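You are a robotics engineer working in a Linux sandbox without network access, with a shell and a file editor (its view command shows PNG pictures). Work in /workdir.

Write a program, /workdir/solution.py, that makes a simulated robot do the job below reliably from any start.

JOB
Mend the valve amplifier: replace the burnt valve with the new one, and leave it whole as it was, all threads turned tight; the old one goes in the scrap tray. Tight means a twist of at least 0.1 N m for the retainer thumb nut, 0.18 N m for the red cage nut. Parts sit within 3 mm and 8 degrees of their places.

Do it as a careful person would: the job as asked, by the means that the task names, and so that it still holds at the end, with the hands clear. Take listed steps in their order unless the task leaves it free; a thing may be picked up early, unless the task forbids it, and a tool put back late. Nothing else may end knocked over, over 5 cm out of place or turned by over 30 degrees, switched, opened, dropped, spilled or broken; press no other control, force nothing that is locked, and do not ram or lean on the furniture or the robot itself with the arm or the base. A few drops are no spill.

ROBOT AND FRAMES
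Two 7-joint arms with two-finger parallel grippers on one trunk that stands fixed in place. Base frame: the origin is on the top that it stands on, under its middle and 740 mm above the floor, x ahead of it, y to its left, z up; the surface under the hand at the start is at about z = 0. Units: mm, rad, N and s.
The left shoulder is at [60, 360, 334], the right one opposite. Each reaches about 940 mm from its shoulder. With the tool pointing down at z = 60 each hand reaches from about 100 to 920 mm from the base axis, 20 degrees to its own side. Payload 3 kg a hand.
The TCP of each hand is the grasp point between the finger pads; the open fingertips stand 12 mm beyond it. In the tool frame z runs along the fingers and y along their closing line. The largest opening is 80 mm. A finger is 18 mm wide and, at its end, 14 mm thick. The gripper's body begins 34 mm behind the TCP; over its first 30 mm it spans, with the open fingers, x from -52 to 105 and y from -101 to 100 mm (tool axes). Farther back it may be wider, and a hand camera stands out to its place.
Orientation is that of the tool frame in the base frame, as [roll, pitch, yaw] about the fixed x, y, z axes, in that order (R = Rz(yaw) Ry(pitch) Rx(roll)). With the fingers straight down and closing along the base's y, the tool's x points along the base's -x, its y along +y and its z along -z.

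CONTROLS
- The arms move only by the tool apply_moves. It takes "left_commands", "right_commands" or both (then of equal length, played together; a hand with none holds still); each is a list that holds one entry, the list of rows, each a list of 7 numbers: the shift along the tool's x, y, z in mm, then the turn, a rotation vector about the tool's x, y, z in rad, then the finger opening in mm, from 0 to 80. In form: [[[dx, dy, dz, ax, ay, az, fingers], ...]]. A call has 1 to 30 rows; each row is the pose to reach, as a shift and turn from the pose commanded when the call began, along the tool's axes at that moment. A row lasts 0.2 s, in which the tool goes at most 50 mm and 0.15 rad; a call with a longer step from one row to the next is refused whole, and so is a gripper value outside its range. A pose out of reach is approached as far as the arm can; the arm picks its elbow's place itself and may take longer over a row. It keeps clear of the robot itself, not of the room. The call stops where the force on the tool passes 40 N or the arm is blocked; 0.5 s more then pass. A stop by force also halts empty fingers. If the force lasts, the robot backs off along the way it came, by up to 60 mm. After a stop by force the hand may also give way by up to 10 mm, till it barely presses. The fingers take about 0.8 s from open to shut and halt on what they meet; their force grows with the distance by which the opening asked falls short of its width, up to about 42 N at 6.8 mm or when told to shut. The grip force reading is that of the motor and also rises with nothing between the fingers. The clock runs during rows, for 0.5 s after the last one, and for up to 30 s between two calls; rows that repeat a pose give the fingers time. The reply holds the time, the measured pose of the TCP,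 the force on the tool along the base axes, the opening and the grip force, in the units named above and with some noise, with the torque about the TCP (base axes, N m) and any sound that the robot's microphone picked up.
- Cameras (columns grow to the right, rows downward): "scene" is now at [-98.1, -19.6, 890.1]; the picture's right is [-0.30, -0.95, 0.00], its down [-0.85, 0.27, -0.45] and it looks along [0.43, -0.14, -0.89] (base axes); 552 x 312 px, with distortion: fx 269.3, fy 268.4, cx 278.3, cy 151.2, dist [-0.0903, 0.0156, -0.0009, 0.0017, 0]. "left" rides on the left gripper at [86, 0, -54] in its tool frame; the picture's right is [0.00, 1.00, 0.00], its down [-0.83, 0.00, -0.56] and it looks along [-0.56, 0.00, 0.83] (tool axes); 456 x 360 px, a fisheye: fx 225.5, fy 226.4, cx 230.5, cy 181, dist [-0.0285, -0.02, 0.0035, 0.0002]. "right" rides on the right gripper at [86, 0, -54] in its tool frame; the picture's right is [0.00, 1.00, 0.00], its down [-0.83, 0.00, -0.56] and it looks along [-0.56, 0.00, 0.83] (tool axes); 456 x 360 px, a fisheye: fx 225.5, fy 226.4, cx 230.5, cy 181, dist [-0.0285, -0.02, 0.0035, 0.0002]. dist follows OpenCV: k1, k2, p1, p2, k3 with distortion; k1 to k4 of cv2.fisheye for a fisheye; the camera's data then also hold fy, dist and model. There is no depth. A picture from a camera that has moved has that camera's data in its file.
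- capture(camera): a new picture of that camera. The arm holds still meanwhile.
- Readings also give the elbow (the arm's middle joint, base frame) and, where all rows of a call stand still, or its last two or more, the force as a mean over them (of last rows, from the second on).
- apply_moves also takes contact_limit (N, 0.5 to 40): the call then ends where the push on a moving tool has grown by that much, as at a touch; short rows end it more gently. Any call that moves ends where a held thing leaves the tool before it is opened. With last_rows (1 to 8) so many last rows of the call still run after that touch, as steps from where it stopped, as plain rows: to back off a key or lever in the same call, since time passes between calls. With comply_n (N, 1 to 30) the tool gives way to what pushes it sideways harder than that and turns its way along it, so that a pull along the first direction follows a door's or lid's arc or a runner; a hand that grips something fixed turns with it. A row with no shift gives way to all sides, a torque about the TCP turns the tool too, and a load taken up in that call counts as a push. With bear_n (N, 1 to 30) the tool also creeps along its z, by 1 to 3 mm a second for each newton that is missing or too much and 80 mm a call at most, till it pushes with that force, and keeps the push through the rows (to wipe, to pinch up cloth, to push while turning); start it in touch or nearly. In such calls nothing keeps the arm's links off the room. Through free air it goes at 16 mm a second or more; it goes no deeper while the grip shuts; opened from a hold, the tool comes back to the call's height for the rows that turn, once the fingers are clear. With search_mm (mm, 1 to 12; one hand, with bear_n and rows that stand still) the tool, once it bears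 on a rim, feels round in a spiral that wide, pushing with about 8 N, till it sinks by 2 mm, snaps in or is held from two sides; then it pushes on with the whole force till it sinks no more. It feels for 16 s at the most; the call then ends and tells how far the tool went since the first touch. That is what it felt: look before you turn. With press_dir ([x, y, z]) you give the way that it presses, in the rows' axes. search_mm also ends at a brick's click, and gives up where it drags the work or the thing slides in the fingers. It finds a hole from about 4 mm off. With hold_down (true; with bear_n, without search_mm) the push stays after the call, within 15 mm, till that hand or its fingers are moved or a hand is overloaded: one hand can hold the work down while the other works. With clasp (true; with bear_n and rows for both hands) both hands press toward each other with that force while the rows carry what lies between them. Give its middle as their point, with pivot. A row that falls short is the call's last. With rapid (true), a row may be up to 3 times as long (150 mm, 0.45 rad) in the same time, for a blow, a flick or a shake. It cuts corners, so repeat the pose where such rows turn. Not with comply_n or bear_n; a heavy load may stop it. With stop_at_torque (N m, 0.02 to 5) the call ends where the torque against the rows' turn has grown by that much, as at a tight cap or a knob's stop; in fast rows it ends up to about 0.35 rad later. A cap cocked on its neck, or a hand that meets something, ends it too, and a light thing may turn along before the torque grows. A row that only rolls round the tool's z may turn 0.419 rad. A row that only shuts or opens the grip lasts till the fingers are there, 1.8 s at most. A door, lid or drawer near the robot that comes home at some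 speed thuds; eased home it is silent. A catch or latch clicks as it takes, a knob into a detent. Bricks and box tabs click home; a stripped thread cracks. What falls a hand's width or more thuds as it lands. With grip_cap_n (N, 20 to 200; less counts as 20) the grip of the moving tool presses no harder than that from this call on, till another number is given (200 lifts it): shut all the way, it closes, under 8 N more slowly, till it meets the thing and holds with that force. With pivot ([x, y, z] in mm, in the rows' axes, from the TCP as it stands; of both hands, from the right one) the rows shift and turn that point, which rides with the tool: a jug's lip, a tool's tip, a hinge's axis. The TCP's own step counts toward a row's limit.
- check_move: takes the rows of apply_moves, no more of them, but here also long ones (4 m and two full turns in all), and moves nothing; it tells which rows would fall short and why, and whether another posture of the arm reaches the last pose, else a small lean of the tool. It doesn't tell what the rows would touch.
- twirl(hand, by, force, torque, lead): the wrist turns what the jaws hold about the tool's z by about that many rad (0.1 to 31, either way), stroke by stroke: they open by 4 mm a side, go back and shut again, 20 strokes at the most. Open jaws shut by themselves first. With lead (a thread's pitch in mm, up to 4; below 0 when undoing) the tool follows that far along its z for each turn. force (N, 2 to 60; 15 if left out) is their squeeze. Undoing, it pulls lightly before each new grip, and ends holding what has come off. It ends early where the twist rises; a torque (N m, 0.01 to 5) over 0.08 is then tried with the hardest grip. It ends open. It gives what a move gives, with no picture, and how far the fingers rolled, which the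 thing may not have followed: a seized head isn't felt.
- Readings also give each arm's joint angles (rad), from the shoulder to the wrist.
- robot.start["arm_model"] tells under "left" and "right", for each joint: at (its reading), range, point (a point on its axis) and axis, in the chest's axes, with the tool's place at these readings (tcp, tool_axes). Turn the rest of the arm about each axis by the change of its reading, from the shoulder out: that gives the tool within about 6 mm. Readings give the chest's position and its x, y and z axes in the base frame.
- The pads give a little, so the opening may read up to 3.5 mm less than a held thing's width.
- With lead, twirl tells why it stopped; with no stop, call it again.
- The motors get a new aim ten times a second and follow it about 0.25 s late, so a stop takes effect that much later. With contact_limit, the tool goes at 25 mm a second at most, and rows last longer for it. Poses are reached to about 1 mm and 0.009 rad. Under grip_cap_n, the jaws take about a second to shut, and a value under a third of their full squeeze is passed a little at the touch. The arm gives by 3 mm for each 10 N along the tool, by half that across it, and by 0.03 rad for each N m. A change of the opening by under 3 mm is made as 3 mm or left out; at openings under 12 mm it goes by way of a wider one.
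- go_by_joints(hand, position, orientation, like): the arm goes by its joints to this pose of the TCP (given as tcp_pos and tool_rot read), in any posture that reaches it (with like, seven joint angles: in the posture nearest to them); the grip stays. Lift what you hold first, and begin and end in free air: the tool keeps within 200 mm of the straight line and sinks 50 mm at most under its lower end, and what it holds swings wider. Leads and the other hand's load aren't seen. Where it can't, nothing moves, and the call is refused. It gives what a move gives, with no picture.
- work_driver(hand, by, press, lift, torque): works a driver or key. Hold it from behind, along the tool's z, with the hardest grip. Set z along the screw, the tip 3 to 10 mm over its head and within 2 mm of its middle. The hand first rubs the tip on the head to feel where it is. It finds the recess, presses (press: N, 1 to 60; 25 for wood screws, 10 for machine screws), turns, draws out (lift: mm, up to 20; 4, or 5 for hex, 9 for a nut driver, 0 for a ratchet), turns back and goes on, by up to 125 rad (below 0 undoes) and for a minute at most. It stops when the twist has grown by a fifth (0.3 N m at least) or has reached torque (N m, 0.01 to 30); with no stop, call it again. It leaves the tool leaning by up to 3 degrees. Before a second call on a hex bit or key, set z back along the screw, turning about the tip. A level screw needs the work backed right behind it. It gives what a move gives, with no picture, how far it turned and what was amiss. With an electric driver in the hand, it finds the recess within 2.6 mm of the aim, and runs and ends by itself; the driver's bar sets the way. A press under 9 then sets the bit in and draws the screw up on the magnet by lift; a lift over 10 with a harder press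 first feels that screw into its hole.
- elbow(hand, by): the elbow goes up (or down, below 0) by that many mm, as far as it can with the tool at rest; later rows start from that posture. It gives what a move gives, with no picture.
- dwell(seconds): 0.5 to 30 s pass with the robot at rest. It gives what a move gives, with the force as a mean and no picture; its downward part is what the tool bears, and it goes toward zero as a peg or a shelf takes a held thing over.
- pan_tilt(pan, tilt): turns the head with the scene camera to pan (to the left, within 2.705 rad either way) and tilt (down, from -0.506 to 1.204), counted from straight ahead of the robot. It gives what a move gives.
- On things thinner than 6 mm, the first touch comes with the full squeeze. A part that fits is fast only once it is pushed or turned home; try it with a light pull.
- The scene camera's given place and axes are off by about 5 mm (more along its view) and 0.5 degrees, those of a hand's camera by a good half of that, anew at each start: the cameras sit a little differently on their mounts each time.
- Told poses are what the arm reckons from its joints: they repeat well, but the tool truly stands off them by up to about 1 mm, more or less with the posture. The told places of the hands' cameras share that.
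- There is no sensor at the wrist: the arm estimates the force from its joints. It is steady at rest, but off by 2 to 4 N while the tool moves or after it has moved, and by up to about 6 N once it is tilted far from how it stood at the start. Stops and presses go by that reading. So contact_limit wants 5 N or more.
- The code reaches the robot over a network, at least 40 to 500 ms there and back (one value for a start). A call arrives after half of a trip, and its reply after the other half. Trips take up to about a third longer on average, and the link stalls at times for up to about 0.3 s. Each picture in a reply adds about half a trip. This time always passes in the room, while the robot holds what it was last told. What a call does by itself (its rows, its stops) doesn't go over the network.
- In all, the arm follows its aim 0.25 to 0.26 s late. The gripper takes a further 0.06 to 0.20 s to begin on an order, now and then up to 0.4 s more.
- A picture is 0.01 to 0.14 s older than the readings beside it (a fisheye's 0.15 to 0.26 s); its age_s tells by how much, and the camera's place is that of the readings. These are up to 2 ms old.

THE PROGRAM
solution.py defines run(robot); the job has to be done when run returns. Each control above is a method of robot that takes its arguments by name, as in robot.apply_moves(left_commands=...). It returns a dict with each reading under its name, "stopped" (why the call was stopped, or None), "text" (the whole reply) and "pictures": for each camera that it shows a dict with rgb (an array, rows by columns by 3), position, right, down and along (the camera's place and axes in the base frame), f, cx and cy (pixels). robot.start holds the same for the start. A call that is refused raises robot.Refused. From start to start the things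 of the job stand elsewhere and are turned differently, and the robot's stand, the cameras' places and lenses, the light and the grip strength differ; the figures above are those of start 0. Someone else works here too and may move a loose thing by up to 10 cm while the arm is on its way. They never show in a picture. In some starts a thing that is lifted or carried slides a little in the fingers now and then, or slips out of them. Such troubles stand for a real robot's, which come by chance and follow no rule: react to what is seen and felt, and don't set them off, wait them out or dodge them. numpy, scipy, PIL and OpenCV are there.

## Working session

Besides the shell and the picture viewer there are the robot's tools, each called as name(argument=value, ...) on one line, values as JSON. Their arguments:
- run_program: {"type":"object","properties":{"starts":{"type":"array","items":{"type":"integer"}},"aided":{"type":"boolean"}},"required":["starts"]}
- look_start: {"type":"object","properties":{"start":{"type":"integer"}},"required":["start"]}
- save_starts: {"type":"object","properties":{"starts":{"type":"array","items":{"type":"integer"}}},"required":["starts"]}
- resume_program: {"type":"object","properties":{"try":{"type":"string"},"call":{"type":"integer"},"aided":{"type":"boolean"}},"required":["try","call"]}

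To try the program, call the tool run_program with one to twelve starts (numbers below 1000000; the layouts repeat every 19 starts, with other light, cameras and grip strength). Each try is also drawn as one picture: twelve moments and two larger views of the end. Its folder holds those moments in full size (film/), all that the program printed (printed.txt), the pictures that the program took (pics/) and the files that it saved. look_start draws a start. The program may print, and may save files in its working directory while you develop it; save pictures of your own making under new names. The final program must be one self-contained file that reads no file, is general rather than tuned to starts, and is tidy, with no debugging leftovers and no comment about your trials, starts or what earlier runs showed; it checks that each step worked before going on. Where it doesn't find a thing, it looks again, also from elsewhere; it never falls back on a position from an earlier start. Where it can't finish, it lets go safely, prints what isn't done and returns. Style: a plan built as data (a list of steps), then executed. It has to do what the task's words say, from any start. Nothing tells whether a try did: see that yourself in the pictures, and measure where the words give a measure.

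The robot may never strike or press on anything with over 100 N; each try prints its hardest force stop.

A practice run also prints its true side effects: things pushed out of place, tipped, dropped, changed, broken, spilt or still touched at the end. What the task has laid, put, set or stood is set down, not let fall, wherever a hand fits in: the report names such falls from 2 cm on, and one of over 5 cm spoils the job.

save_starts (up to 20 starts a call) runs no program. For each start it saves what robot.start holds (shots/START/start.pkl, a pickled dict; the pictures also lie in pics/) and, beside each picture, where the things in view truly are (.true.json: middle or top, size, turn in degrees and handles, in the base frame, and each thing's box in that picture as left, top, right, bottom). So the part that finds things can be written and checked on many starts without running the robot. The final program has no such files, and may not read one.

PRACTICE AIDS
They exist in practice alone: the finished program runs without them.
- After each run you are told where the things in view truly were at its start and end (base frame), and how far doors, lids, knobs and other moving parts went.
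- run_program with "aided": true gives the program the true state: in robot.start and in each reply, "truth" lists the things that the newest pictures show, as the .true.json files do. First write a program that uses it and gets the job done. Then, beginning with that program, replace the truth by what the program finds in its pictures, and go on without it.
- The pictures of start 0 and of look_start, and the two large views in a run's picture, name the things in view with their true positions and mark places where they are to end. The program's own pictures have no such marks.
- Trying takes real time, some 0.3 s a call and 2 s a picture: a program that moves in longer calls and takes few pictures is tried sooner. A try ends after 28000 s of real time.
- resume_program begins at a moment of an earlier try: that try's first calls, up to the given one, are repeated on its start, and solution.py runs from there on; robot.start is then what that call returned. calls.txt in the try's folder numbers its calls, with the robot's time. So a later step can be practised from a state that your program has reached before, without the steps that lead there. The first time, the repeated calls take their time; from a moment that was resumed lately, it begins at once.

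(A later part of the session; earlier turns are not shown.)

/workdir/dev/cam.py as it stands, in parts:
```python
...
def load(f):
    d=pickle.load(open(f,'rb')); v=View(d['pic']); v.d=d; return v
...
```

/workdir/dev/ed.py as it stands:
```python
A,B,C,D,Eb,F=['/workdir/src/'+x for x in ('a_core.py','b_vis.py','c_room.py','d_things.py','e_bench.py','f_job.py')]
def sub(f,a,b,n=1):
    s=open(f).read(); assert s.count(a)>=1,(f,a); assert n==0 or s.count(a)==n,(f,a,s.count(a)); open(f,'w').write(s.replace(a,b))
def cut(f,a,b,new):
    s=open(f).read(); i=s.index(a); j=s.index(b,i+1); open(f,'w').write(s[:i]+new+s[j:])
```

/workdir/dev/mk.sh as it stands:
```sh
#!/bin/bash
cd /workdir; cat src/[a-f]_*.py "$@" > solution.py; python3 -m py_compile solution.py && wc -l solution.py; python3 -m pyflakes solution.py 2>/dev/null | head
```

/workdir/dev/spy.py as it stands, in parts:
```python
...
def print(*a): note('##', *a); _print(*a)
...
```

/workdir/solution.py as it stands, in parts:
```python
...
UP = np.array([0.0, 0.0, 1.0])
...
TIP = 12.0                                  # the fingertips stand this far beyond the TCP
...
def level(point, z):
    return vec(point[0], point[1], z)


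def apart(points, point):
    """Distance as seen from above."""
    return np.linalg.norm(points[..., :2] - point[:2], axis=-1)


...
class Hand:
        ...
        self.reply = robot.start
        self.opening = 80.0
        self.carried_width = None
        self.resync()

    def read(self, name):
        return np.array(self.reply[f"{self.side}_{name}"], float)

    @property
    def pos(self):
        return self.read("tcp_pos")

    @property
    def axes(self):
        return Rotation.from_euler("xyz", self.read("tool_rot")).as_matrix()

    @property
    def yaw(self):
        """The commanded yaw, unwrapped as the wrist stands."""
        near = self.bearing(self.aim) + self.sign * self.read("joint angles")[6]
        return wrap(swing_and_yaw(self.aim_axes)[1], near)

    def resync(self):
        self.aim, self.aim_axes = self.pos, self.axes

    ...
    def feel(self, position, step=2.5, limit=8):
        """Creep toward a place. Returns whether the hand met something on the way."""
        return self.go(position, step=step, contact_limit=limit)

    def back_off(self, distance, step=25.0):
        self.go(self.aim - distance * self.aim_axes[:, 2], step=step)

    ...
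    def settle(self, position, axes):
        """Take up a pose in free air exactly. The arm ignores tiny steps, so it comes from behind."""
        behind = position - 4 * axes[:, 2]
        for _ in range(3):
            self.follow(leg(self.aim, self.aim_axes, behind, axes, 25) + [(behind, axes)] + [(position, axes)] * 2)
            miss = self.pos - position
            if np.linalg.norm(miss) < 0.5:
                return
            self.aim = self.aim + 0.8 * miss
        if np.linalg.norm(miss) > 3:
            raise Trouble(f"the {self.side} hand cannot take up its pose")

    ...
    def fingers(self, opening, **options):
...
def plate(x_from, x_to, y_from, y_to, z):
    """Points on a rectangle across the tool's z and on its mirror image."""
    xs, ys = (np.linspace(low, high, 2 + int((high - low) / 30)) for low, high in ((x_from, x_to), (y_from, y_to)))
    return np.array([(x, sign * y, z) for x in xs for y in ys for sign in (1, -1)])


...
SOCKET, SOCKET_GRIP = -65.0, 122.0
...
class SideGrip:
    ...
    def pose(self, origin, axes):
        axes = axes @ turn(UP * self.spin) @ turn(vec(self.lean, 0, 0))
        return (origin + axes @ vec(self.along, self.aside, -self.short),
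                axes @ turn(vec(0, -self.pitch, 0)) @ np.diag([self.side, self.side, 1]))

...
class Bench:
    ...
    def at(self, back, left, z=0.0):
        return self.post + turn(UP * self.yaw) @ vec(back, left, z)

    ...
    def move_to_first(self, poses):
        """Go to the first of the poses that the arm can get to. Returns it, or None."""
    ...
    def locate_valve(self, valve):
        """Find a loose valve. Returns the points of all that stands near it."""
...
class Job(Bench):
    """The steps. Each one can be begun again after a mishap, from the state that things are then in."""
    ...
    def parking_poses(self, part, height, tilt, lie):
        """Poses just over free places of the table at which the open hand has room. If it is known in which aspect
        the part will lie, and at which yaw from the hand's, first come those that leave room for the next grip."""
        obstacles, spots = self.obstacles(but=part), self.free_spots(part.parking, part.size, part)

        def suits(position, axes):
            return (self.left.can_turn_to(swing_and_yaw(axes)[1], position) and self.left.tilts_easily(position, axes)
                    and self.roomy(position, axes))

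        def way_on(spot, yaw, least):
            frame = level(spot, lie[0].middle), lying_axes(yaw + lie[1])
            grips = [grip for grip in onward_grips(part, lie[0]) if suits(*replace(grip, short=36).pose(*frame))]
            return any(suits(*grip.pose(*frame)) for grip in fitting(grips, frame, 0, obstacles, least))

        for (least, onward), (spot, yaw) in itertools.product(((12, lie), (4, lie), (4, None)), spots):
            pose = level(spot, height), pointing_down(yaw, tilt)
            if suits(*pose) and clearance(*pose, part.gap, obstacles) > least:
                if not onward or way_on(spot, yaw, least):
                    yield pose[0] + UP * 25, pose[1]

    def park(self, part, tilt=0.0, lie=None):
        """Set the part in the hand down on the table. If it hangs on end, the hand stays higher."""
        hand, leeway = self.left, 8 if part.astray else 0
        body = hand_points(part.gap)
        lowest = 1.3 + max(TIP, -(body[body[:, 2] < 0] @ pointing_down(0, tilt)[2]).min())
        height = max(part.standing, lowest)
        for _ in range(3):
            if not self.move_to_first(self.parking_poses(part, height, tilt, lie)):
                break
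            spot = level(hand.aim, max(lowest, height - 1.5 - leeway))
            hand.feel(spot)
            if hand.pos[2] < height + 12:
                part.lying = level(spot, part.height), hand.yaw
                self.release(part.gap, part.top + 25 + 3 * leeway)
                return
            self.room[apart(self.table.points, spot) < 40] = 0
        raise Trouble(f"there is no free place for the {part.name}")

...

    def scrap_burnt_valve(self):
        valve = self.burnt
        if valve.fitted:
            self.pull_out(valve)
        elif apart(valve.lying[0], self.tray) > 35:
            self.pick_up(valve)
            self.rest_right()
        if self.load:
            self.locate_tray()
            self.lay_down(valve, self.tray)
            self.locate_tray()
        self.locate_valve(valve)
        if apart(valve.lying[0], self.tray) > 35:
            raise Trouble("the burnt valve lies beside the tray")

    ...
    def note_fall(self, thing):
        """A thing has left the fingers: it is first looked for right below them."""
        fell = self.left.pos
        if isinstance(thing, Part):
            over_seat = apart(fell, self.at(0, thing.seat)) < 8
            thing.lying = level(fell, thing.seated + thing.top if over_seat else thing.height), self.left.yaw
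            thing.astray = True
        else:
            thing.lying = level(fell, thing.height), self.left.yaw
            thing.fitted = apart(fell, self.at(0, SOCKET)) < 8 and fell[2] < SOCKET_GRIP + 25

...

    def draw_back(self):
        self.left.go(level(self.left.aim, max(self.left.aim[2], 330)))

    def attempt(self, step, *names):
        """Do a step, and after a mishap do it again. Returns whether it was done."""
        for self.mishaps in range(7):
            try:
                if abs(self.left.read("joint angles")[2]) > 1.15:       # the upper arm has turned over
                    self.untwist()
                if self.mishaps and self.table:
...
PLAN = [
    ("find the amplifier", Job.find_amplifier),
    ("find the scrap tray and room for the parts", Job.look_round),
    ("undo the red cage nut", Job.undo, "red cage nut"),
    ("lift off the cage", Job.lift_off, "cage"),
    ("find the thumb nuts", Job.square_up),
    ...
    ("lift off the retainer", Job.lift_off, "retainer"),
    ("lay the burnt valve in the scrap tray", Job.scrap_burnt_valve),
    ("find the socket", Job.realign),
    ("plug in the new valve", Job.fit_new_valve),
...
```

View /workdir/dev/v141.png

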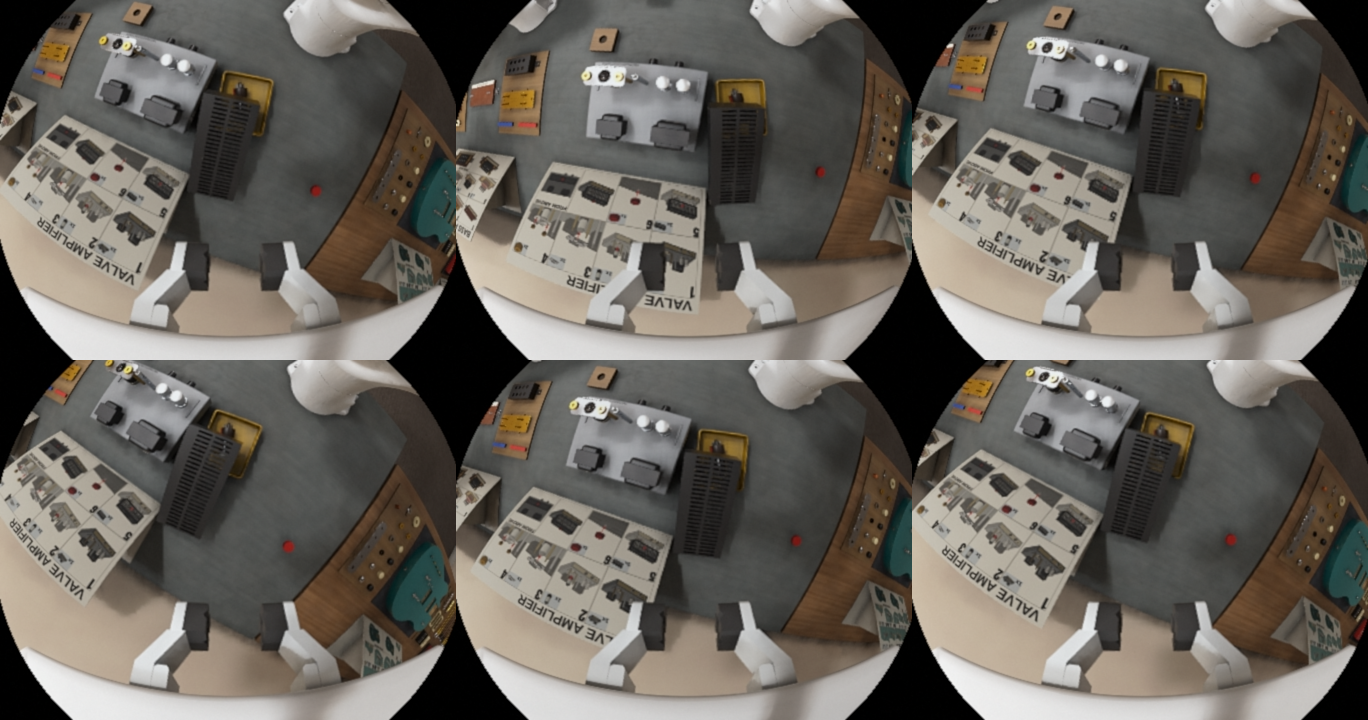

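```bash
cd /workdir; cp -r src dev/old/src_042; cat > dev/e143.py <<'E'
import sys; sys.path.insert(0,'/workdir/dev')
from ed import *
sub(D,'''    @property
    def underside(self):
        return plate(-self.size[0] / 2, self.size[0] / 2, 0, self.size[1] / 2, self.standing)
''','''    @property
    def slack(self):
        """How much lower than it was taken it may come to hang in the fingers."""
        return max(TIP, self.top + TIP)

    @property
    def underside(self):
        return plate(-self.size[0] / 2, self.size[0] / 2, 0, self.size[1] / 2, self.standing + self.slack - TIP)
''')
sub(F,'''yield pose[0] + UP * 25, pose[1]''','''yield pose[0] + UP * (13 + part.slack), pose[1]''')
sub(F,'''        """Set the part in the hand down on the table. If it hangs on end, the hand stays higher."""
''','''        """Set the part in the hand down on the table. If it hangs on end, the hand stays higher.
        One early touch may be something in the way; a second one elsewhere means that it has slid in the fingers."""
''')
sub(F,'''        for _ in range(3):
            if not self.move_to_first(self.parking_poses''','''        for early in (TIP, part.slack, part.slack):
            if not self.move_to_first(self.parking_poses''')
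sub(F,'''if hand.pos[2] < height + 12:''','''if hand.pos[2] < height + early:''')
sub(F,'''thing.fitted = apart(fell, self.at(0, SOCKET)) < 8 and fell[2] < SOCKET_GRIP + 25''',
      '''thing.fitted = apart(fell, self.at(0, SOCKET)) < 20''')
sub(F,'''    def scrap_burnt_valve(self):''','''    def find_new_valve(self):
        """Done while the burnt one is still in the socket, so that the two are never mixed up."""
        self.locate_valve(self.new)

    def scrap_burnt_valve(self):''')
sub(F,'''    ("lay the burnt valve in the scrap tray", Job.scrap_burnt_valve),
''','''    ("find the new valve", Job.find_new_valve),
    ("lay the burnt valve in the scrap tray", Job.scrap_burnt_valve),
''')
sub(F,'''    def draw_back(self):
''','''    def draw_back(self):
        """Take the hands clear. What one of them still holds is first lowered onto whatever is below."""
        for hand in (self.left, self.right):
            if hand.carried_width:
                hand.feel(level(hand.aim, TIP + 2), step=5)
                hand.fingers(min(80, hand.read("grip_width") + 12))
                hand.back_off(40)
        self.load = self.side_grip = None
''')
E
python3 dev/e143.py && dev/mk.sh && awk 'length>120' solution.py; diff dev/clean_042.py solution.py
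```

```text
1980 solution.py
643a644,648
>     def slack(self):
>         """How much lower than it was taken it may come to hang in the fingers."""
>         return max(TIP, self.top + TIP)
> 
>     @property
645c650
<         return plate(-self.size[0] / 2, self.size[0] / 2, 0, self.size[1] / 2, self.standing)
---
>         return plate(-self.size[0] / 2, self.size[0] / 2, 0, self.size[1] / 2, self.standing + self.slack - TIP)
1422c1427
<                     yield pose[0] + UP * 25, pose[1]
---
>                     yield pose[0] + UP * (13 + part.slack), pose[1]
1425c1430,1431
<         """Set the part in the hand down on the table. If it hangs on end, the hand stays higher."""
---
>         """Set the part in the hand down on the table. If it hangs on end, the hand stays higher.
>         One early touch may be something in the way; a second one elsewhere means that it has slid in the fingers."""
1430c1436
<         for _ in range(3):
---
>         for early in (TIP, part.slack, part.slack):
1435c1441
<             if hand.pos[2] < height + 12:
---
>             if hand.pos[2] < height + early:
1812a1819,1822
>     def find_new_valve(self):
>         """Done while the burnt one is still in the socket, so that the two are never mixed up."""
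>         self.locate_valve(self.new)
> 
1862c1872
<             thing.fitted = apart(fell, self.at(0, SOCKET)) < 8 and fell[2] < SOCKET_GRIP + 25
---
>             thing.fitted = apart(fell, self.at(0, SOCKET)) < 20
1904a1915,1921
>         """Take the hands clear. What one of them still holds is first lowered onto whatever is below."""
>         for hand in (self.left, self.right):
>             if hand.carried_width:
>                 hand.feel(level(hand.aim, TIP + 2), step=5)
>                 hand.fingers(min(80, hand.read("grip_width") + 12))
>                 hand.back_off(40)
>         self.load = self.side_grip = None
1938a1956
>     ("find the new valve", Job.find_new_valve),
```

```bash
cd /workdir; cp solution.py dev/clean_043.py; python3 - <<'E'
import sys,pickle; sys.path.insert(0,'/workdir')
from solution import *
class R: start=pickle.load(open('/workdir/shots/0/start.pkl','rb'))
J=Job(R)
for p in J.parts.values(): print(p.name,p.slack,p.underside[0])
print(len(PLAN))
E
```

```text
cage 28.0 [-112.    0.  109.]
retainer 12.0 [-41.    0.   14.3]
red cage nut 14.5 [-14.    0.   17.3]
outer thumb nut 12.0 [-9.  0. 18.]
inner thumb nut 12.0 [-9.  0. 18.]
22
```

run_program(starts=[143,144,145,146,147,148,149,150,151,152])

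```text
start 143: the program ran to its end; ended at 1340 s after 750 calls; force stops 0; side effects: none; picture: runs/043_start143/film.png
truly, at the start (base frame, mm): valve cage middle [304.0, 12.0, 107.0], turned -90.0 degrees; new valve middle [329.0, -167.0, 15.0], turned -87.0 degrees; red cage nut middle [304.0, 12.0, 170.0], turned -90.0 degrees; burnt valve middle [304.0, -53.0, 96.0], turned -90.0 degrees; scrap top [322.0, 279.0, 4.0], turned -70.0 degrees; leaflet middle [581.0, -31.0, 133.0], turned -95.0 degrees; valve holding block middle [385.0, -221.0, 11.0], turned -112.0 degrees; red bar magnet middle [421.0, -333.0, 13.0], turned -90.0 degrees
truly, at the end (base frame, mm): valve cage middle [303.0, 12.0, 107.0], turned -90.0 degrees; red cage nut middle [303.0, 13.0, 170.0], turned -131.0 degrees; burnt valve middle [312.0, 273.0, 19.0], turned -51.0 degrees; scrap top [322.0, 279.0, 4.0], turned -70.0 degrees; valve amplifier middle [348.0, 10.0, 87.0], turned -90.0 degrees; valve amplifier tone knob middle [252.0, 16.0, 32.0], turned to 0.0 degrees (shut 0.0, open 300.0); valve amplifier volume knob middle [253.0, 73.0, 32.0], turned to 0.0 degrees (shut 0.0, open 300.0); leaflet middle [581.0, -31.0, 133.0], turned -95.0 degrees; valve holding block middle [385.0, -221.0, 11.0], turned -112.0 degrees; scrap tray middle [322.0, 279.0, 15.0], turned -70.0 degrees; pickup cover middle [248.0, -385.0, 25.0], turned -90.0 degrees; blue bar magnet middle [421.0, -437.0, 13.0], turned -90.0 degrees; brass base plate middle [348.0, -385.0, 31.0], turned -90.0 degrees; leaflet middle [620.0, -610.0, 133.0], turned -90.0 degrees
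truly, parts that move: valve amplifier tone knob turns from 0 (shut) to 300 (open) degrees: 0 at the start, 0 to 0 on the way, 0 at the end; valve amplifier volume knob turns from 0 (shut) to 300 (open) degrees: 0 at the start, 0 to 0 on the way, 0 at the end
The amplifier is mended.

start 144: the program ran to its end; ended at 1565 s after 771 calls; force stops 0; side effects: none; picture: runs/043_start144/film.png
truly, at the start (base frame, mm): valve cage middle [254.0, -38.0, 107.0], turned -90.0 degrees; new valve middle [339.0, -276.0, 15.0], turned 12.0 degrees; red cage nut middle [254.0, -38.0, 170.0], turned -90.0 degrees; burnt valve middle [254.0, -103.0, 96.0], turned -90.0 degrees; scrap top [306.0, 231.0, 4.0], turned -82.0 degrees; leaflet middle [549.0, 27.0, 133.0], turned -86.0 degrees; red bar magnet middle [371.0, -383.0, 13.0], turned -90.0 degrees
truly, at the end (base frame, mm): valve cage middle [252.0, -37.0, 107.0], turned -91.0 degrees; red cage nut middle [252.0, -37.0, 170.0], turned 157.0 degrees; burnt valve middle [302.0, 223.0, 19.0], turned -24.0 degrees; scrap top [306.0, 231.0, 4.0], turned -82.0 degrees; valve amplifier middle [297.0, -39.0, 87.0], turned -91.0 degrees; valve amplifier tone knob middle [202.0, -33.0, 32.0], turned to 0.0 degrees (shut 0.0, open 300.0); valve amplifier volume knob middle [202.0, 24.0, 32.0], turned to 0.0 degrees (shut 0.0, open 300.0); leaflet middle [549.0, 27.0, 133.0], turned -86.0 degrees; valve holding block middle [273.0, -260.0, 11.0], turned -112.0 degrees; blue bar magnet middle [371.0, -487.0, 13.0], turned -90.0 degrees; leaflet middle [570.0, -660.0, 133.0], turned -90.0 degrees; brass base plate middle [298.0, -435.0, 31.0], turned -90.0 degrees; pickup cover middle [198.0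, -435.0, 25.0], turned -90.0 degrees; scrap tray middle [306.0, 231.0, 15.0], turned -82.0 degrees; cover board middle [281.0, -435.0, 8.0], turned -90.0 degrees; red bar magnet middle [371.0, -383.0, 13.0], turned -90.0 degrees
truly, parts that move: valve amplifier tone knob turns from 0 (shut) to 300 (open) degrees: 0 at the start, 0 to 0 on the way, 0 at the end; valve amplifier volume knob turns from 0 (shut) to 300 (open) degrees: 0 at the start, 0 to 0 on the way, 0 at the end
The amplifier is mended.

start 145: the program ran to its end; ended at 1403 s after 805 calls; force stops 0; side effects: none; picture: runs/043_start145/film.png
truly, at the start (base frame, mm): valve cage middle [304.0, 12.0, 107.0], turned -90.0 degrees; new valve middle [226.0, -14.0, 15.0], turned -8.0 degrees; red cage nut middle [304.0, 12.0, 170.0], turned -90.0 degrees; burnt valve middle [304.0, -53.0, 96.0], turned -90.0 degrees; scrap top [318.0, 279.0, 4.0], turned -102.0 degrees; leaflet middle [590.0, -46.0, 133.0], turned -84.0 degrees; valve amplifier middle [349.0, 10.0, 87.0], turned -90.0 degrees; scrap tray middle [318.0, 279.0, 15.0], turned -102.0 degrees; valve amplifier volume knob middle [253.0, 72.0, 32.0], turned to 0.0 degrees (shut 0.0, open 300.0); red bar magnet middle [421.0, -333.0, 13.0], turned -90.0 degrees; valve amplifier tone knob middle [253.0, 15.0, 32.0], turned to 0.0 degrees (shut 0.0, open 300.0); valve holding block middle [316.0, -195.0, 11.0], turned -90.0 degrees
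truly, at the end (base frame, mm): valve cage middle [303.0, 12.0, 107.0], turned -90.0 degrees; red cage nut middle [303.0, 12.0, 170.0], turned -127.0 degrees; burnt valve middle [312.0, 269.0, 19.0], turned -32.0 degrees; scrap top [318.0, 279.0, 4.0], turned -102.0 degrees; valve amplifier middle [347.0, 10.0, 87.0], turned -90.0 degrees; valve amplifier tone knob middle [252.0, 16.0, 32.0], turned to 0.0 degrees (shut 0.0, open 300.0); valve amplifier volume knob middle [253.0, 73.0, 32.0], turned to 0.0 degrees (shut 0.0, open 300.0); leaflet middle [590.0, -46.0, 133.0], turned -84.0 degrees; valve holding block middle [316.0, -195.0, 11.0], turned -90.0 degrees; scrap tray middle [318.0, 279.0, 15.0], turned -102.0 degrees; pickup cover middle [248.0, -385.0, 25.0], turned -90.0 degrees; blue bar magnet middle [421.0, -437.0, 13.0], turned -90.0 degrees; brass base plate middle [348.0, -385.0, 31.0], turned -90.0 degrees; leaflet middle [620.0, -610.0, 133.0], turned -90.0 degrees; black coil middle [356.0, -825.0, 15.0], turned -90.0 degrees
truly, parts that move: valve amplifier volume knob turns from 0 (shut) to 300 (open) degrees: 0 at the start, 0 to 0 on the way, 0 at the end; valve amplifier tone knob turns from 0 (shut) to 300 (open) degrees: 0 at the start, 0 to 0 on the way, 0 at the end
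Mishap: the red cage nut is no longer where it stood.
The amplifier is mended.

start 146: the program ran to its end; ended at 1787 s after 844 calls; force stops 0; side effects: none; picture: runs/043_start146/film.png
truly, at the start (base frame, mm): valve cage middle [254.0, 112.0, 107.0], turned -90.0 degrees; new valve middle [143.0, 58.0, 15.0], turned -84.0 degrees; red cage nut middle [254.0, 112.0, 170.0], turned -90.0 degrees; burnt valve middle [254.0, 47.0, 96.0], turned -90.0 degrees; scrap top [323.0, 374.0, 4.0], turned -128.0 degrees; leaflet middle [552.0, 223.0, 133.0], turned -91.0 degrees; valve amplifier middle [298.0, 110.0, 87.0], turned -90.0 degrees
truly, at the end (base frame, mm): valve cage middle [254.0, 113.0, 107.0], turned -90.0 degrees; red cage nut middle [254.0, 112.0, 170.0], turned -118.0 degrees; burnt valve middle [317.0, 363.0, 19.0], turned 10.0 degrees; scrap top [323.0, 374.0, 4.0], turned -128.0 degrees; valve amplifier middle [298.0, 110.0, 87.0], turned -90.0 degrees; valve amplifier tone knob middle [203.0, 115.0, 32.0], turned to 0.0 degrees (shut 0.0, open 300.0); valve amplifier volume knob middle [203.0, 172.0, 32.0], turned to 0.0 degrees (shut 0.0, open 300.0); valve holding block middle [167.0, 3.0, 11.0], turned -114.0 degrees; leaflet middle [552.0, 223.0, 133.0], turned -91.0 degrees; black coil middle [306.0, -725.0, 15.0], turned -90.0 degrees; cream coil middle [364.0, -725.0, 15.0], turned -90.0 degrees; pole piece board middle [286.0, -725.0, 9.0], turned -90.0 degrees; scrap tray middle [323.0, 374.0, 15.0], turned -128.0 degrees; leaflet middle [570.0, -510.0, 133.0], turned -90.0 degrees
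truly, parts that move: valve amplifier tone knob turns from 0 (shut) to 300 (open) degrees: 0 at the start, 0 to 0 on the way, 0 at the end; valve amplifier volume knob turns from 0 (shut) to 300 (open) degrees: 0 at the start, 0 to 0 on the way, 0 at the end
Mishap: the left hand lost what it held.
The amplifier is mended.

start 147: the program ran to its end; ended at 1624 s after 932 calls; force stops 0; side effects: none; picture: runs/043_start147/film.png
truly, at the start (base frame, mm): valve cage middle [254.0, -38.0, 107.0], turned -90.0 degrees; new valve middle [152.0, -58.0, 15.0], turned -158.0 degrees; red cage nut middle [254.0, -38.0, 170.0], turned -90.0 degrees; burnt valve middle [254.0, -103.0, 96.0], turned -90.0 degrees; scrap top [227.0, 199.0, 4.0], turned -90.0 degrees; leaflet middle [534.0, -132.0, 133.0], turned -91.0 degrees; red bar magnet middle [371.0, -383.0, 13.0], turned -90.0 degrees; valve amplifier middle [299.0, -40.0, 87.0], turned -90.0 degrees; valve holding block middle [266.0, -245.0, 11.0], turned -90.0 degrees; brass base plate middle [298.0, -435.0, 31.0], turned -90.0 degrees; blue bar magnet middle [371.0, -487.0, 13.0], turned -90.0 degrees
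truly, at the end (base frame, mm): valve cage middle [252.0, -37.0, 107.0], turned -91.0 degrees; red cage nut middle [252.0, -37.0, 170.0], turned -123.0 degrees; burnt valve middle [221.0, 194.0, 19.0], turned -73.0 degrees; scrap top [227.0, 199.0, 4.0], turned -90.0 degrees; valve amplifier middle [297.0, -40.0, 87.0], turned -91.0 degrees; valve amplifier tone knob middle [202.0, -33.0, 32.0], turned to 0.0 degrees (shut 0.0, open 300.0); valve amplifier volume knob middle [202.0, 24.0, 32.0], turned to 0.0 degrees (shut 0.0, open 300.0); leaflet middle [534.0, -132.0, 133.0], turned -91.0 degrees; valve holding block middle [266.0, -245.0, 11.0], turned -90.0 degrees; scrap tray middle [227.0, 199.0, 15.0], turned -90.0 degrees; blue bar magnet middle [371.0, -487.0, 13.0], turned -90.0 degrees; leaflet middle [570.0, -660.0, 133.0], turned -90.0 degrees; brass base plate middle [298.0, -435.0, 31.0], turned -90.0 degrees; pickup cover middle [198.0, -435.0, 25.0], turned -90.0 degrees; cover board middle [281.0, -435.0, 8.0], turned -90.0 degrees; red bar magnet middle [371.0, -383.0, 13.0], turned -90.0 degrees
truly, parts that move: valve amplifier tone knob turns from 0 (shut) to 300 (open) degrees: 0 at the start, 0 to 0 on the way, 0 at the end; valve amplifier volume knob turns from 0 (shut) to 300 (open) degrees: 0 at the start, 0 to 0 on the way, 0 at the end
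Mishap: the left hand lost what it held.
Mishap: the outer thumb nut is back on its thread.
Mishap: the left hand lost what it held.
The amplifier is mended.

start 148: the program ran to its end; ended at 1624 s after 791 calls; force stops 1, the hardest at 46 N; side effects: none; picture: runs/043_start148/film.png
truly, at the start (base frame, mm): valve cage middle [304.0, 12.0, 107.0], turned -90.0 degrees; new valve middle [345.0, -254.0, 15.0], turned -77.0 degrees; red cage nut middle [304.0, 12.0, 170.0], turned -90.0 degrees; burnt valve middle [304.0, -53.0, 96.0], turned -90.0 degrees; scrap top [335.0, 286.0, 4.0], turned -69.0 degrees; leaflet middle [580.0, -49.0, 133.0], turned -92.0 degrees; red bar magnet middle [421.0, -333.0, 13.0], turned -90.0 degrees; valve amplifier middle [348.0, 10.0, 87.0], turned -90.0 degrees; blue bar magnet middle [421.0, -437.0, 13.0], turned -90.0 degrees; brass base plate middle [348.0, -385.0, 31.0], turned -90.0 degrees; valve holding block middle [316.0, -195.0, 11.0], turned -90.0 degrees; cover board middle [331.0, -385.0, 8.0], turned -90.0 degrees; scrap tray middle [335.0, 286.0, 15.0], turned -69.0 degrees; valve amplifier volume knob middle [253.0, 72.0, 32.0], turned to 0.0 degrees (shut 0.0, open 300.0); valve amplifier tone knob middle [253.0, 15.0, 32.0], turned to 0.0 degrees (shut 0.0, open 300.0)
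truly, at the end (base frame, mm): valve cage middle [294.0, 23.0, 107.0], turned -96.0 degrees; red cage nut middle [294.0, 23.0, 170.0], turned -152.0 degrees; burnt valve middle [323.0, 286.0, 19.0], turned -60.0 degrees; scrap top [335.0, 286.0, 4.0], turned -69.0 degrees; valve amplifier middle [338.0, 16.0, 87.0], turned -95.0 degrees; valve amplifier tone knob middle [243.0, 31.0, 32.0], turned to 0.0 degrees (shut 0.0, open 300.0); valve amplifier volume knob middle [249.0, 87.0, 32.0], turned to 0.0 degrees (shut 0.0, open 300.0); leaflet middle [580.0, -49.0, 133.0], turned -92.0 degrees; valve holding block middle [316.0, -195.0, 11.0], turned -90.0 degrees; scrap tray middle [335.0, 286.0, 15.0], turned -69.0 degrees; pickup cover middle [248.0, -385.0, 25.0], turned -90.0 degrees; blue bar magnet middle [421.0, -437.0, 13.0], turned -90.0 degrees; brass base plate middle [348.0, -385.0, 31.0], turned -90.0 degrees; leaflet middle [620.0, -610.0, 133.0], turned -90.0 degrees; black coil middle [356.0, -825.0, 15.0], turned -90.0 degrees
truly, parts that move: valve amplifier volume knob turns from 0 (shut) to 300 (open) degrees: 0 at the start, 0 to 0 on the way, 0 at the end; valve amplifier tone knob turns from 0 (shut) to 300 (open) degrees: 0 at the start, 0 to 0 on the way, 0 at the end
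Mishap: the inner thumb nut does not take its thread.
Mishap while freeing the hands: the left hand lost what it held.
The amplifier is mended.

start 149: the program ran to its end; ended at 788 s after 420 calls; force stops 2, the hardest at 69 N; side effects: none; picture: runs/043_start149/film.png
truly, at the start (base frame, mm): valve cage middle [254.0, 62.0, 107.0], turned -90.0 degrees; new valve middle [171.0, -111.0, 15.0], turned -162.0 degrees; red cage nut middle [254.0, 62.0, 170.0], turned -90.0 degrees; scrap top [406.0, 313.0, 4.0], turned -94.0 degrees; leaflet middle [523.0, -29.0, 133.0], turned -93.0 degrees; scrap tray middle [406.0, 313.0, 15.0], turned -94.0 degrees; red bar magnet middle [371.0, -283.0, 13.0], turned -90.0 degrees
truly, at the end (base frame, mm): valve retainer middle [459.0, 446.0, 5.0], turned -90.0 degrees; valve cage middle [491.0, 598.0, 55.0], turned 0.0 degrees; new valve middle [523.0, 479.0, 15.0], turned -46.0 degrees; retainer thumb nut middle [523.0, 444.0, 7.0], turned -67.0 degrees; retainer thumb nut middle [397.0, 430.0, 7.0], turned -158.0 degrees; red cage nut middle [384.0, 535.0, 9.0], turned -148.0 degrees; burnt valve middle [406.0, 304.0, 19.0], turned -1.0 degrees; scrap top [406.0, 313.0, 4.0], turned -94.0 degrees; leaflet middle [570.0, -560.0, 133.0], turned -90.0 degrees; control plate middle [246.0, 735.0, 16.0], turned 0.0 degrees; black coil middle [306.0, -775.0, 15.0], turned -90.0 degrees; scrap tray middle [406.0, 313.0, 15.0], turned -94.0 degrees; cream coil middle [364.0, -775.0, 15.0], turned -90.0 degrees; pole piece board middle [286.0, -775.0, 9.0], turned -90.0 degrees; blue bar magnet middle [371.0, -387.0, 13.0], turned -90.0 degrees
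truly, parts that move: valve amplifier tone knob turns from 0 (shut) to 300 (open) degrees: 0 at the start, 0 to 0 on the way, 0 at the end; valve amplifier volume knob turns from 0 (shut) to 300 (open) degrees: 0 at the start, 0 to 0 on the way, 0 at the end
Mishap: the new valve does not go into the socket.
Mishap while freeing the hands: stopped in row 2 (left hand): the force on the tool passed its limit at 49 N (the readings are from after the stop); the commanded pose is now the measured one.
Mishap while freeing the hands: stopped in row 8 (left hand): the force on the tool passed its limit at 69 N (the readings are from after the stop); the commanded pose is now the measured one.
Not done: plug in the new valve; find the studs; put the retainer back; find the outer stud; tighten the outer thumb nut; find the inner stud; tighten the inner thumb nut; find the thumb nuts again; put the cage back; tighten the red cage nut.

start 150: the program ran to its end; ended at 1437 s after 750 calls; force stops 0; side effects: none; picture: runs/043_start150/film.png
truly, at the start (base frame, mm): valve cage middle [304.0, -88.0, 107.0], turned -90.0 degrees; new valve middle [203.0, -257.0, 15.0], turned 159.0 degrees; red cage nut middle [304.0, -88.0, 170.0], turned -90.0 degrees; burnt valve middle [304.0, -153.0, 96.0], turned -90.0 degrees; scrap top [296.0, 155.0, 4.0], turned -75.0 degrees; leaflet middle [575.0, -31.0, 133.0], turned -86.0 degrees; valve amplifier middle [349.0, -90.0, 87.0], turned -90.0 degrees; red bar magnet middle [421.0, -433.0, 13.0], turned -90.0 degrees; blue bar magnet middle [421.0, -537.0, 13.0], turned -90.0 degrees; brass base plate middle [348.0, -485.0, 31.0], turned -90.0 degrees; cover board middle [331.0, -485.0, 8.0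], turned -90.0 degrees; valve amplifier volume knob middle [253.0, -28.0, 32.0], turned to 0.0 degrees (shut 0.0, open 300.0); leaflet middle [620.0, -710.0, 133.0], turned -90.0 degrees; valve amplifier tone knob middle [253.0, -85.0, 32.0], turned to 0.0 degrees (shut 0.0, open 300.0); valve holding block middle [316.0, -295.0, 11.0], turned -90.0 degrees; scrap tray middle [296.0, 155.0, 15.0], turned -75.0 degrees
truly, at the end (base frame, mm): valve cage middle [304.0, -88.0, 107.0], turned -90.0 degrees; new valve middle [304.0, -153.0, 96.0], turned -92.0 degrees; red cage nut middle [304.0, -88.0, 170.0], turned -127.0 degrees; burnt valve middle [291.0, 150.0, 19.0], turned -32.0 degrees; scrap top [296.0, 155.0, 4.0], turned -75.0 degrees; valve amplifier middle [348.0, -90.0, 87.0], turned -90.0 degrees; valve amplifier tone knob middle [253.0, -85.0, 32.0], turned to 0.0 degrees (shut 0.0, open 300.0); valve amplifier volume knob middle [253.0, -28.0, 32.0], turned to 0.0 degrees (shut 0.0, open 300.0); leaflet middle [575.0, -31.0, 133.0], turned -86.0 degrees; valve holding block middle [316.0, -295.0, 11.0], turned -90.0 degrees; pickup cover middle [248.0, -485.0, 25.0], turned -90.0 degrees; brass base plate middle [348.0, -485.0, 31.0], turned -90.0 degrees; scrap tray middle [296.0, 155.0, 15.0], turned -75.0 degrees; blue bar magnet middle [421.0, -537.0, 13.0], turned -90.0 degrees; cover board middle [331.0, -485.0, 8.0], turned -90.0 degrees; red bar magnet middle [421.0, -433.0, 13.0], turned -90.0 degrees
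truly, parts that move: valve amplifier volume knob turns from 0 (shut) to 300 (open) degrees: 0 at the start, 0 to 0 on the way, 0 at the end; valve amplifier tone knob turns from 0 (shut) to 300 (open) degrees: 0 at the start, 0 to 0 on the way, 0 at the end
The amplifier is mended.

start 151: the program ran to its end; ended at 1548 s after 903 calls; force stops 0; side effects: none; picture: runs/043_start151/film.png
truly, at the start (base frame, mm): valve cage middle [254.0, -38.0, 107.0], turned -90.0 degrees; new valve middle [187.0, -248.0, 15.0], turned -11.0 degrees; red cage nut middle [254.0, -38.0, 170.0], turned -90.0 degrees; scrap top [291.0, 238.0, 4.0], turned -118.0 degrees; leaflet middle [505.0, 13.0, 133.0], turned -90.0 degrees; red bar magnet middle [371.0, -383.0, 13.0], turned -90.0 degrees; brass base plate middle [298.0, -435.0, 31.0], turned -90.0 degrees; blue bar magnet middle [371.0, -487.0, 13.0], turned -90.0 degrees; cover board middle [281.0, -435.0, 8.0], turned -90.0 degrees; pickup cover middle [198.0, -435.0, 25.0], turned -90.0 degrees; valve holding block middle [238.0, -258.0, 11.0], turned -91.0 degrees
truly, at the end (base frame, mm): valve cage middle [251.0, -36.0, 107.0], turned -91.0 degrees; red cage nut middle [251.0, -36.0, 170.0], turned -126.0 degrees; burnt valve middle [280.0, 235.0, 19.0], turned -50.0 degrees; scrap top [291.0, 238.0, 4.0], turned -118.0 degrees; valve amplifier middle [295.0, -39.0, 87.0], turned -91.0 degrees; valve amplifier tone knob middle [200.0, -32.0, 32.0], turned to 0.0 degrees (shut 0.0, open 300.0); valve amplifier volume knob middle [202.0, 25.0, 32.0], turned to 0.0 degrees (shut 0.0, open 300.0); leaflet middle [505.0, 13.0, 133.0], turned -90.0 degrees; valve holding block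 middle [239.0, -258.0, 11.0], turned -92.0 degrees; blue bar magnet middle [371.0, -487.0, 13.0], turned -90.0 degrees; brass base plate middle [298.0, -435.0, 31.0], turned -90.0 degrees; leaflet middle [570.0, -660.0, 133.0], turned -90.0 degrees; pickup cover middle [198.0, -435.0, 25.0], turned -90.0 degrees; scrap tray middle [291.0, 238.0, 15.0], turned -118.0 degrees; cover board middle [281.0, -435.0, 8.0], turned -90.0 degrees; red bar magnet middle [371.0, -383.0, 13.0], turned -90.0 degrees
truly, parts that move: valve amplifier tone knob turns from 0 (shut) to 300 (open) degrees: 0 at the start, 0 to 0 on the way, 0 at the end; valve amplifier volume knob turns from 0 (shut) to 300 (open) degrees: 0 at the start, 0 to 0 on the way, 0 at the end
The amplifier is mended.

start 152: the program ran to its end; ended at 1590 s after 744 calls; force stops 0; side effects: none; picture: runs/043_start152/film.png
truly, at the start (base frame, mm): valve cage middle [304.0, -88.0, 107.0], turned -90.0 degrees; new valve middle [383.0, -320.0, 15.0], turned -158.0 degrees; red cage nut middle [304.0, -88.0, 170.0], turned -90.0 degrees; burnt valve middle [304.0, -153.0, 96.0], turned -90.0 degrees; scrap top [283.0, 161.0, 4.0], turned -114.0 degrees; leaflet middle [599.0, -154.0, 133.0], turned -87.0 degrees; red bar magnet middle [421.0, -433.0, 13.0], turned -90.0 degrees; brass base plate middle [348.0, -485.0, 31.0], turned -90.0 degrees; pickup cover middle [248.0, -485.0, 25.0], turned -90.0 degrees; cover board middle [331.0, -485.0, 8.0], turned -90.0 degrees; blue bar magnet middle [421.0, -537.0, 13.0], turned -90.0 degrees; valve holding block middle [316.0, -295.0, 11.0], turned -90.0 degrees; valve amplifier middle [349.0, -90.0, 87.0], turned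 -90.0 degrees
truly, at the end (base frame, mm): valve cage middle [303.0, -88.0, 107.0], turned -90.0 degrees; red cage nut middle [303.0, -87.0, 170.0], turned -114.0 degrees; burnt valve middle [276.0, 155.0, 19.0], turned -52.0 degrees; scrap top [283.0, 161.0, 4.0], turned -114.0 degrees; valve amplifier middle [348.0, -90.0, 87.0], turned -90.0 degrees; valve amplifier tone knob middle [252.0, -84.0, 32.0], turned to 0.0 degrees (shut 0.0, open 300.0); valve amplifier volume knob middle [253.0, -27.0, 32.0], turned to 0.0 degrees (shut 0.0, open 300.0); valve holding block middle [316.0, -295.0, 11.0], turned -90.0 degrees; leaflet middle [599.0, -154.0, 133.0], turned -87.0 degrees; pickup cover middle [248.0, -485.0, 25.0], turned -90.0 degrees; brass base plate middle [348.0, -485.0, 31.0], turned -90.0 degrees; scrap tray middle [283.0, 161.0, 15.0], turned -114.0 degrees; blue bar magnet middle [421.0, -537.0, 13.0], turned -90.0 degrees; cover board middle [331.0, -485.0, 8.0], turned -90.0 degrees; red bar magnet middle [421.0, -433.0, 13.0], turned -90.0 degrees
truly, parts that move: valve amplifier tone knob turns from 0 (shut) to 300 (open) degrees: 0 at the start, 0 to 0 on the way, 0 at the end; valve amplifier volume knob turns from 0 (shut) to 300 (open) degrees: 0 at the start, 0 to 0 on the way, 0 at the end
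The amplifier is mended.
```

```bash
cd /workdir; python3 - <<'E'
import json,glob,numpy as np
from PIL import Image, ImageDraw
# the view of the thumb nuts just before the cage goes back, for each try
tiles=[]
for s in range(143,153):
    fs=sorted(glob.glob(f'runs/043_start{s}/pics/*_left.json'),key=lambda f:int(f.split('/')[-1].split('_')[0]))
    P=[(f,json.load(open(f))) for f in fs]
    c=[f for f,j in P if 310<j['position'][2]<320 and j['position'][0]<450]
    print(s,len(P),[x.split('/')[-1][:-10] for x in c])
    im=Image.open(c[-1][:-4]+'png').convert('RGB').crop((128,20,328,200)).resize((400,360),Image.LANCZOS)
    ImageDraw.Draw(im).text((4,4),f'{s} {c[-1].split("/")[-1]}',fill=(255,255,0)); tiles.append(im)
W=Image.new('RGB',(1600,1080))
for i,t in enumerate(tiles): W.paste(t,(400*(i%4),360*(i//4)))
W.save('dev/v043.png')
E
awk '{print $1,$2,$4}' runs/043_start149/calls.txt | sed -n '365,420p' | tr '\n' ';'
```

```text
143 74 ['043', '123', '693']
144 75 ['043', '130', '724']
145 88 ['043', '123', '709']
146 83 ['043', '124', '796']
147 121 ['043', '124', '206', '209', '212', '236', '239', '242', '325', '328', '331', '883']
148 90 ['044', '126', '640', '643', '646', '742']
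149 40 ['040', '121']
150 75 ['043', '124', '129', '694', '699']
151 79 ['043', '125', '852']
152 75 ['045', '127', '131', '691', '695']
365 665.9 apply_moves;366 668.0 apply_moves;367 669.8 apply_moves;368 671.1 apply_moves;369 672.4 apply_moves;370 675.1 apply_moves;371 676.7 apply_moves;372 679.5 apply_moves;373 680.6 apply_moves;374 681.9 apply_moves;375 683.2 apply_moves;376 684.6 apply_moves;377 688.5 go_by_joints;378 688.8 check_move;379 693.3 apply_moves;380 694.8 apply_moves;381 699.3 apply_moves;382 700.8 apply_moves;383 702.3 apply_moves;384 703.9 apply_moves;385 705.9 apply_moves;386 723.0 apply_moves;387 724.5 apply_moves;388 724.7 check_move;389 727.3 apply_moves;390 728.8 apply_moves;391 730.4 apply_moves;392 732.0 apply_moves;393 736.5 apply_moves;394 738.1 apply_moves;395 739.6 apply_moves;396 741.1 apply_moves;397 742.4 apply_moves;398 749.2 apply_moves;399 750.8 apply_moves;400 751.0 check_move;401 753.7 apply_moves;402 755.2 apply_moves;403 759.7 apply_moves;404 761.2 apply_moves;405 762.8 apply_moves;406 764.0 apply_moves;407 768.6 apply_moves;408 770.1 apply_moves;409 770.4 check_move;410 770.7 check_move;411 777.4 apply_moves;412 778.6 apply_moves;413 778.9 check_move;414 779.1 check_move;415 781.4 apply_moves;416 782.7 apply_moves;417 784.4 apply_moves;418 785.5 apply_moves;419 787.6 apply_moves;
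```

View /workdir/dev/v043.png

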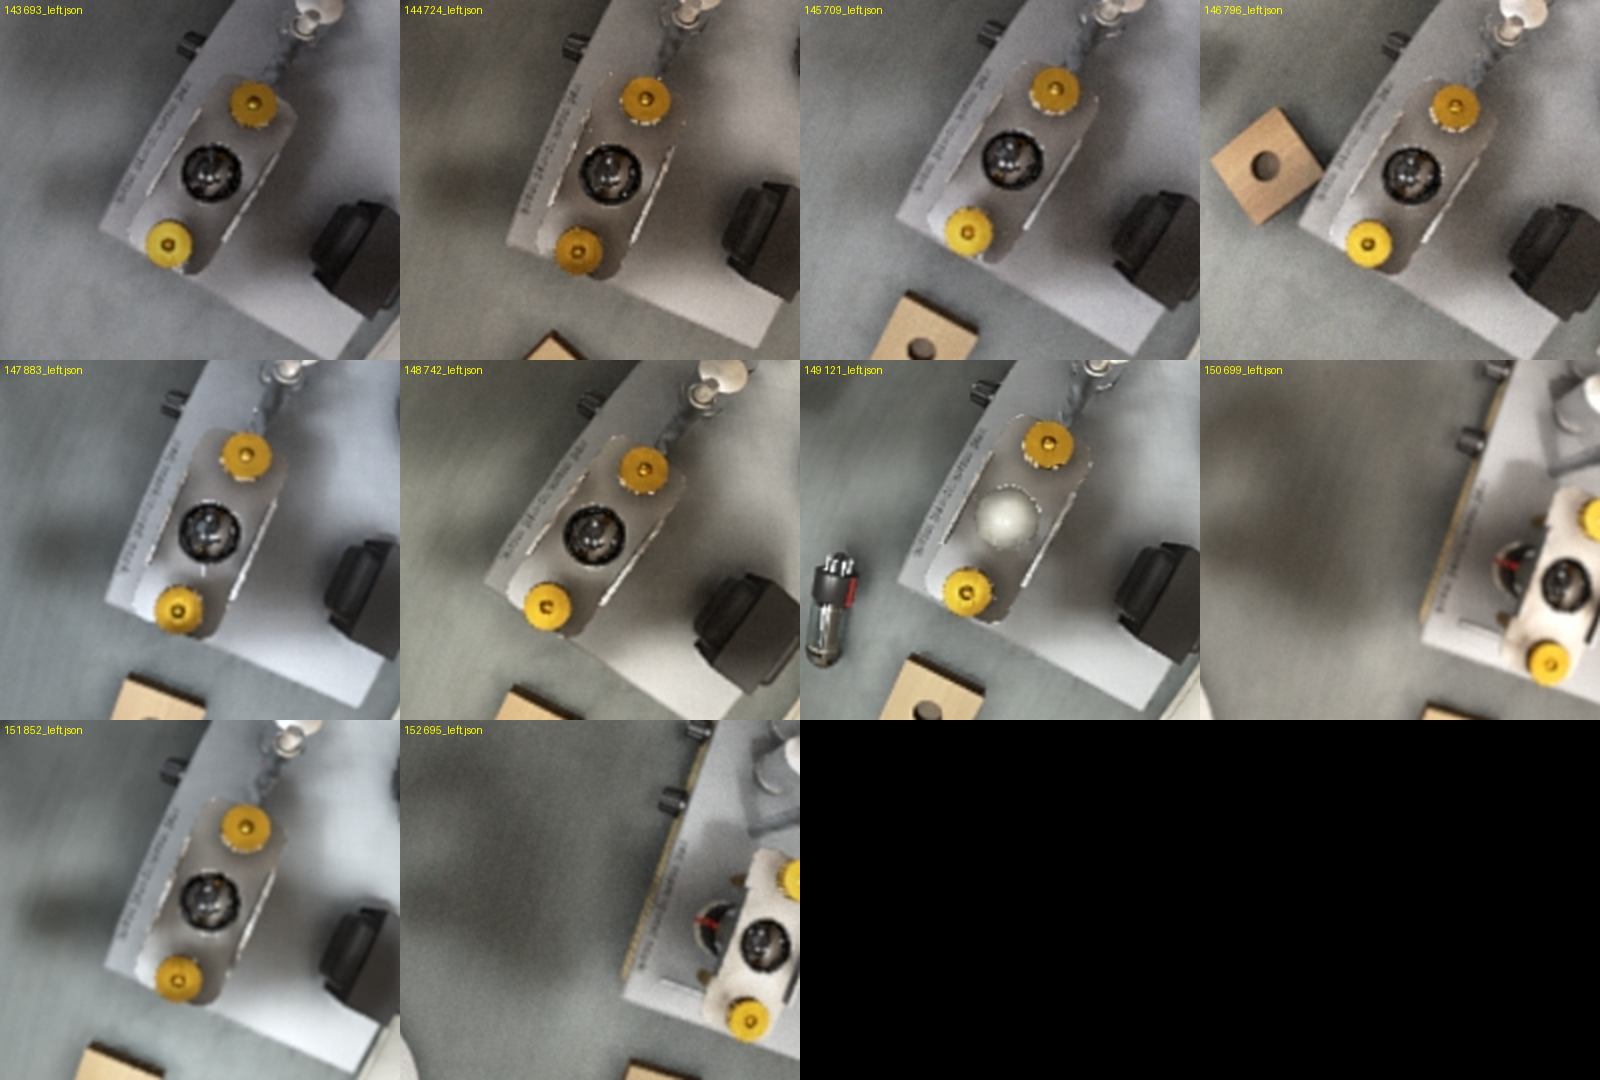

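View /workdir/runs/043_start149/film.png

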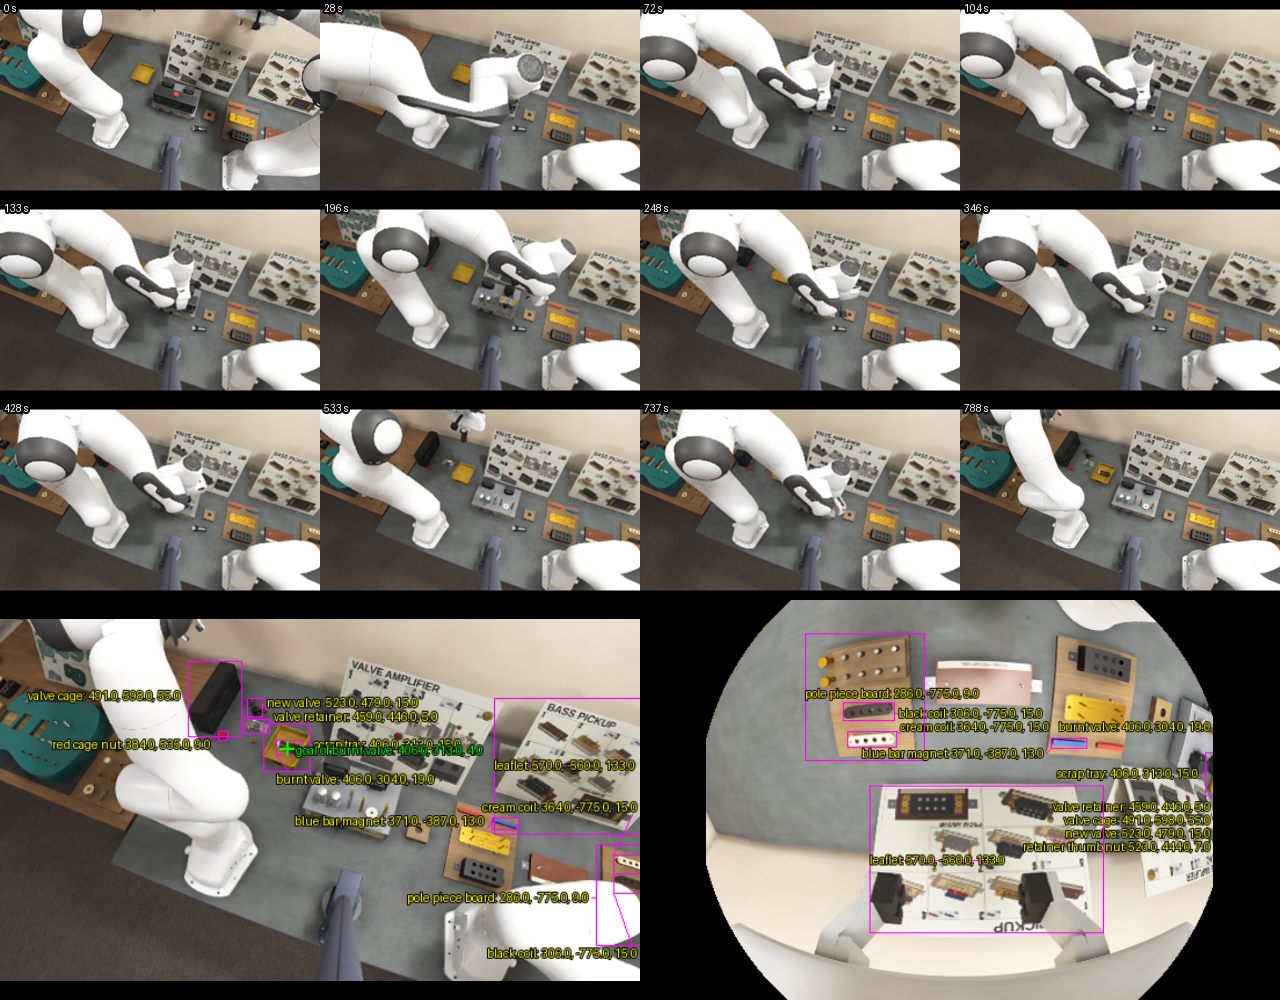

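```bash
cd /workdir; grep -h -i "sank\|spiral\|felt round\|gave up" runs/03[5-9]_*/printed.txt runs/040_*/printed.txt 2>/dev/null | cut -c1-330 | sort | uniq | head -40; ls runs/043_start149/pics | grep png | tail -12 | tr '\n' ' '
```

```text
332_left.png 341_left.png 344_left.png 348_left.png 351_left.png 354_left.png 357_left.png 360_left.png 363_left.png 366_left.png 369_left.png 407_left.png 
```

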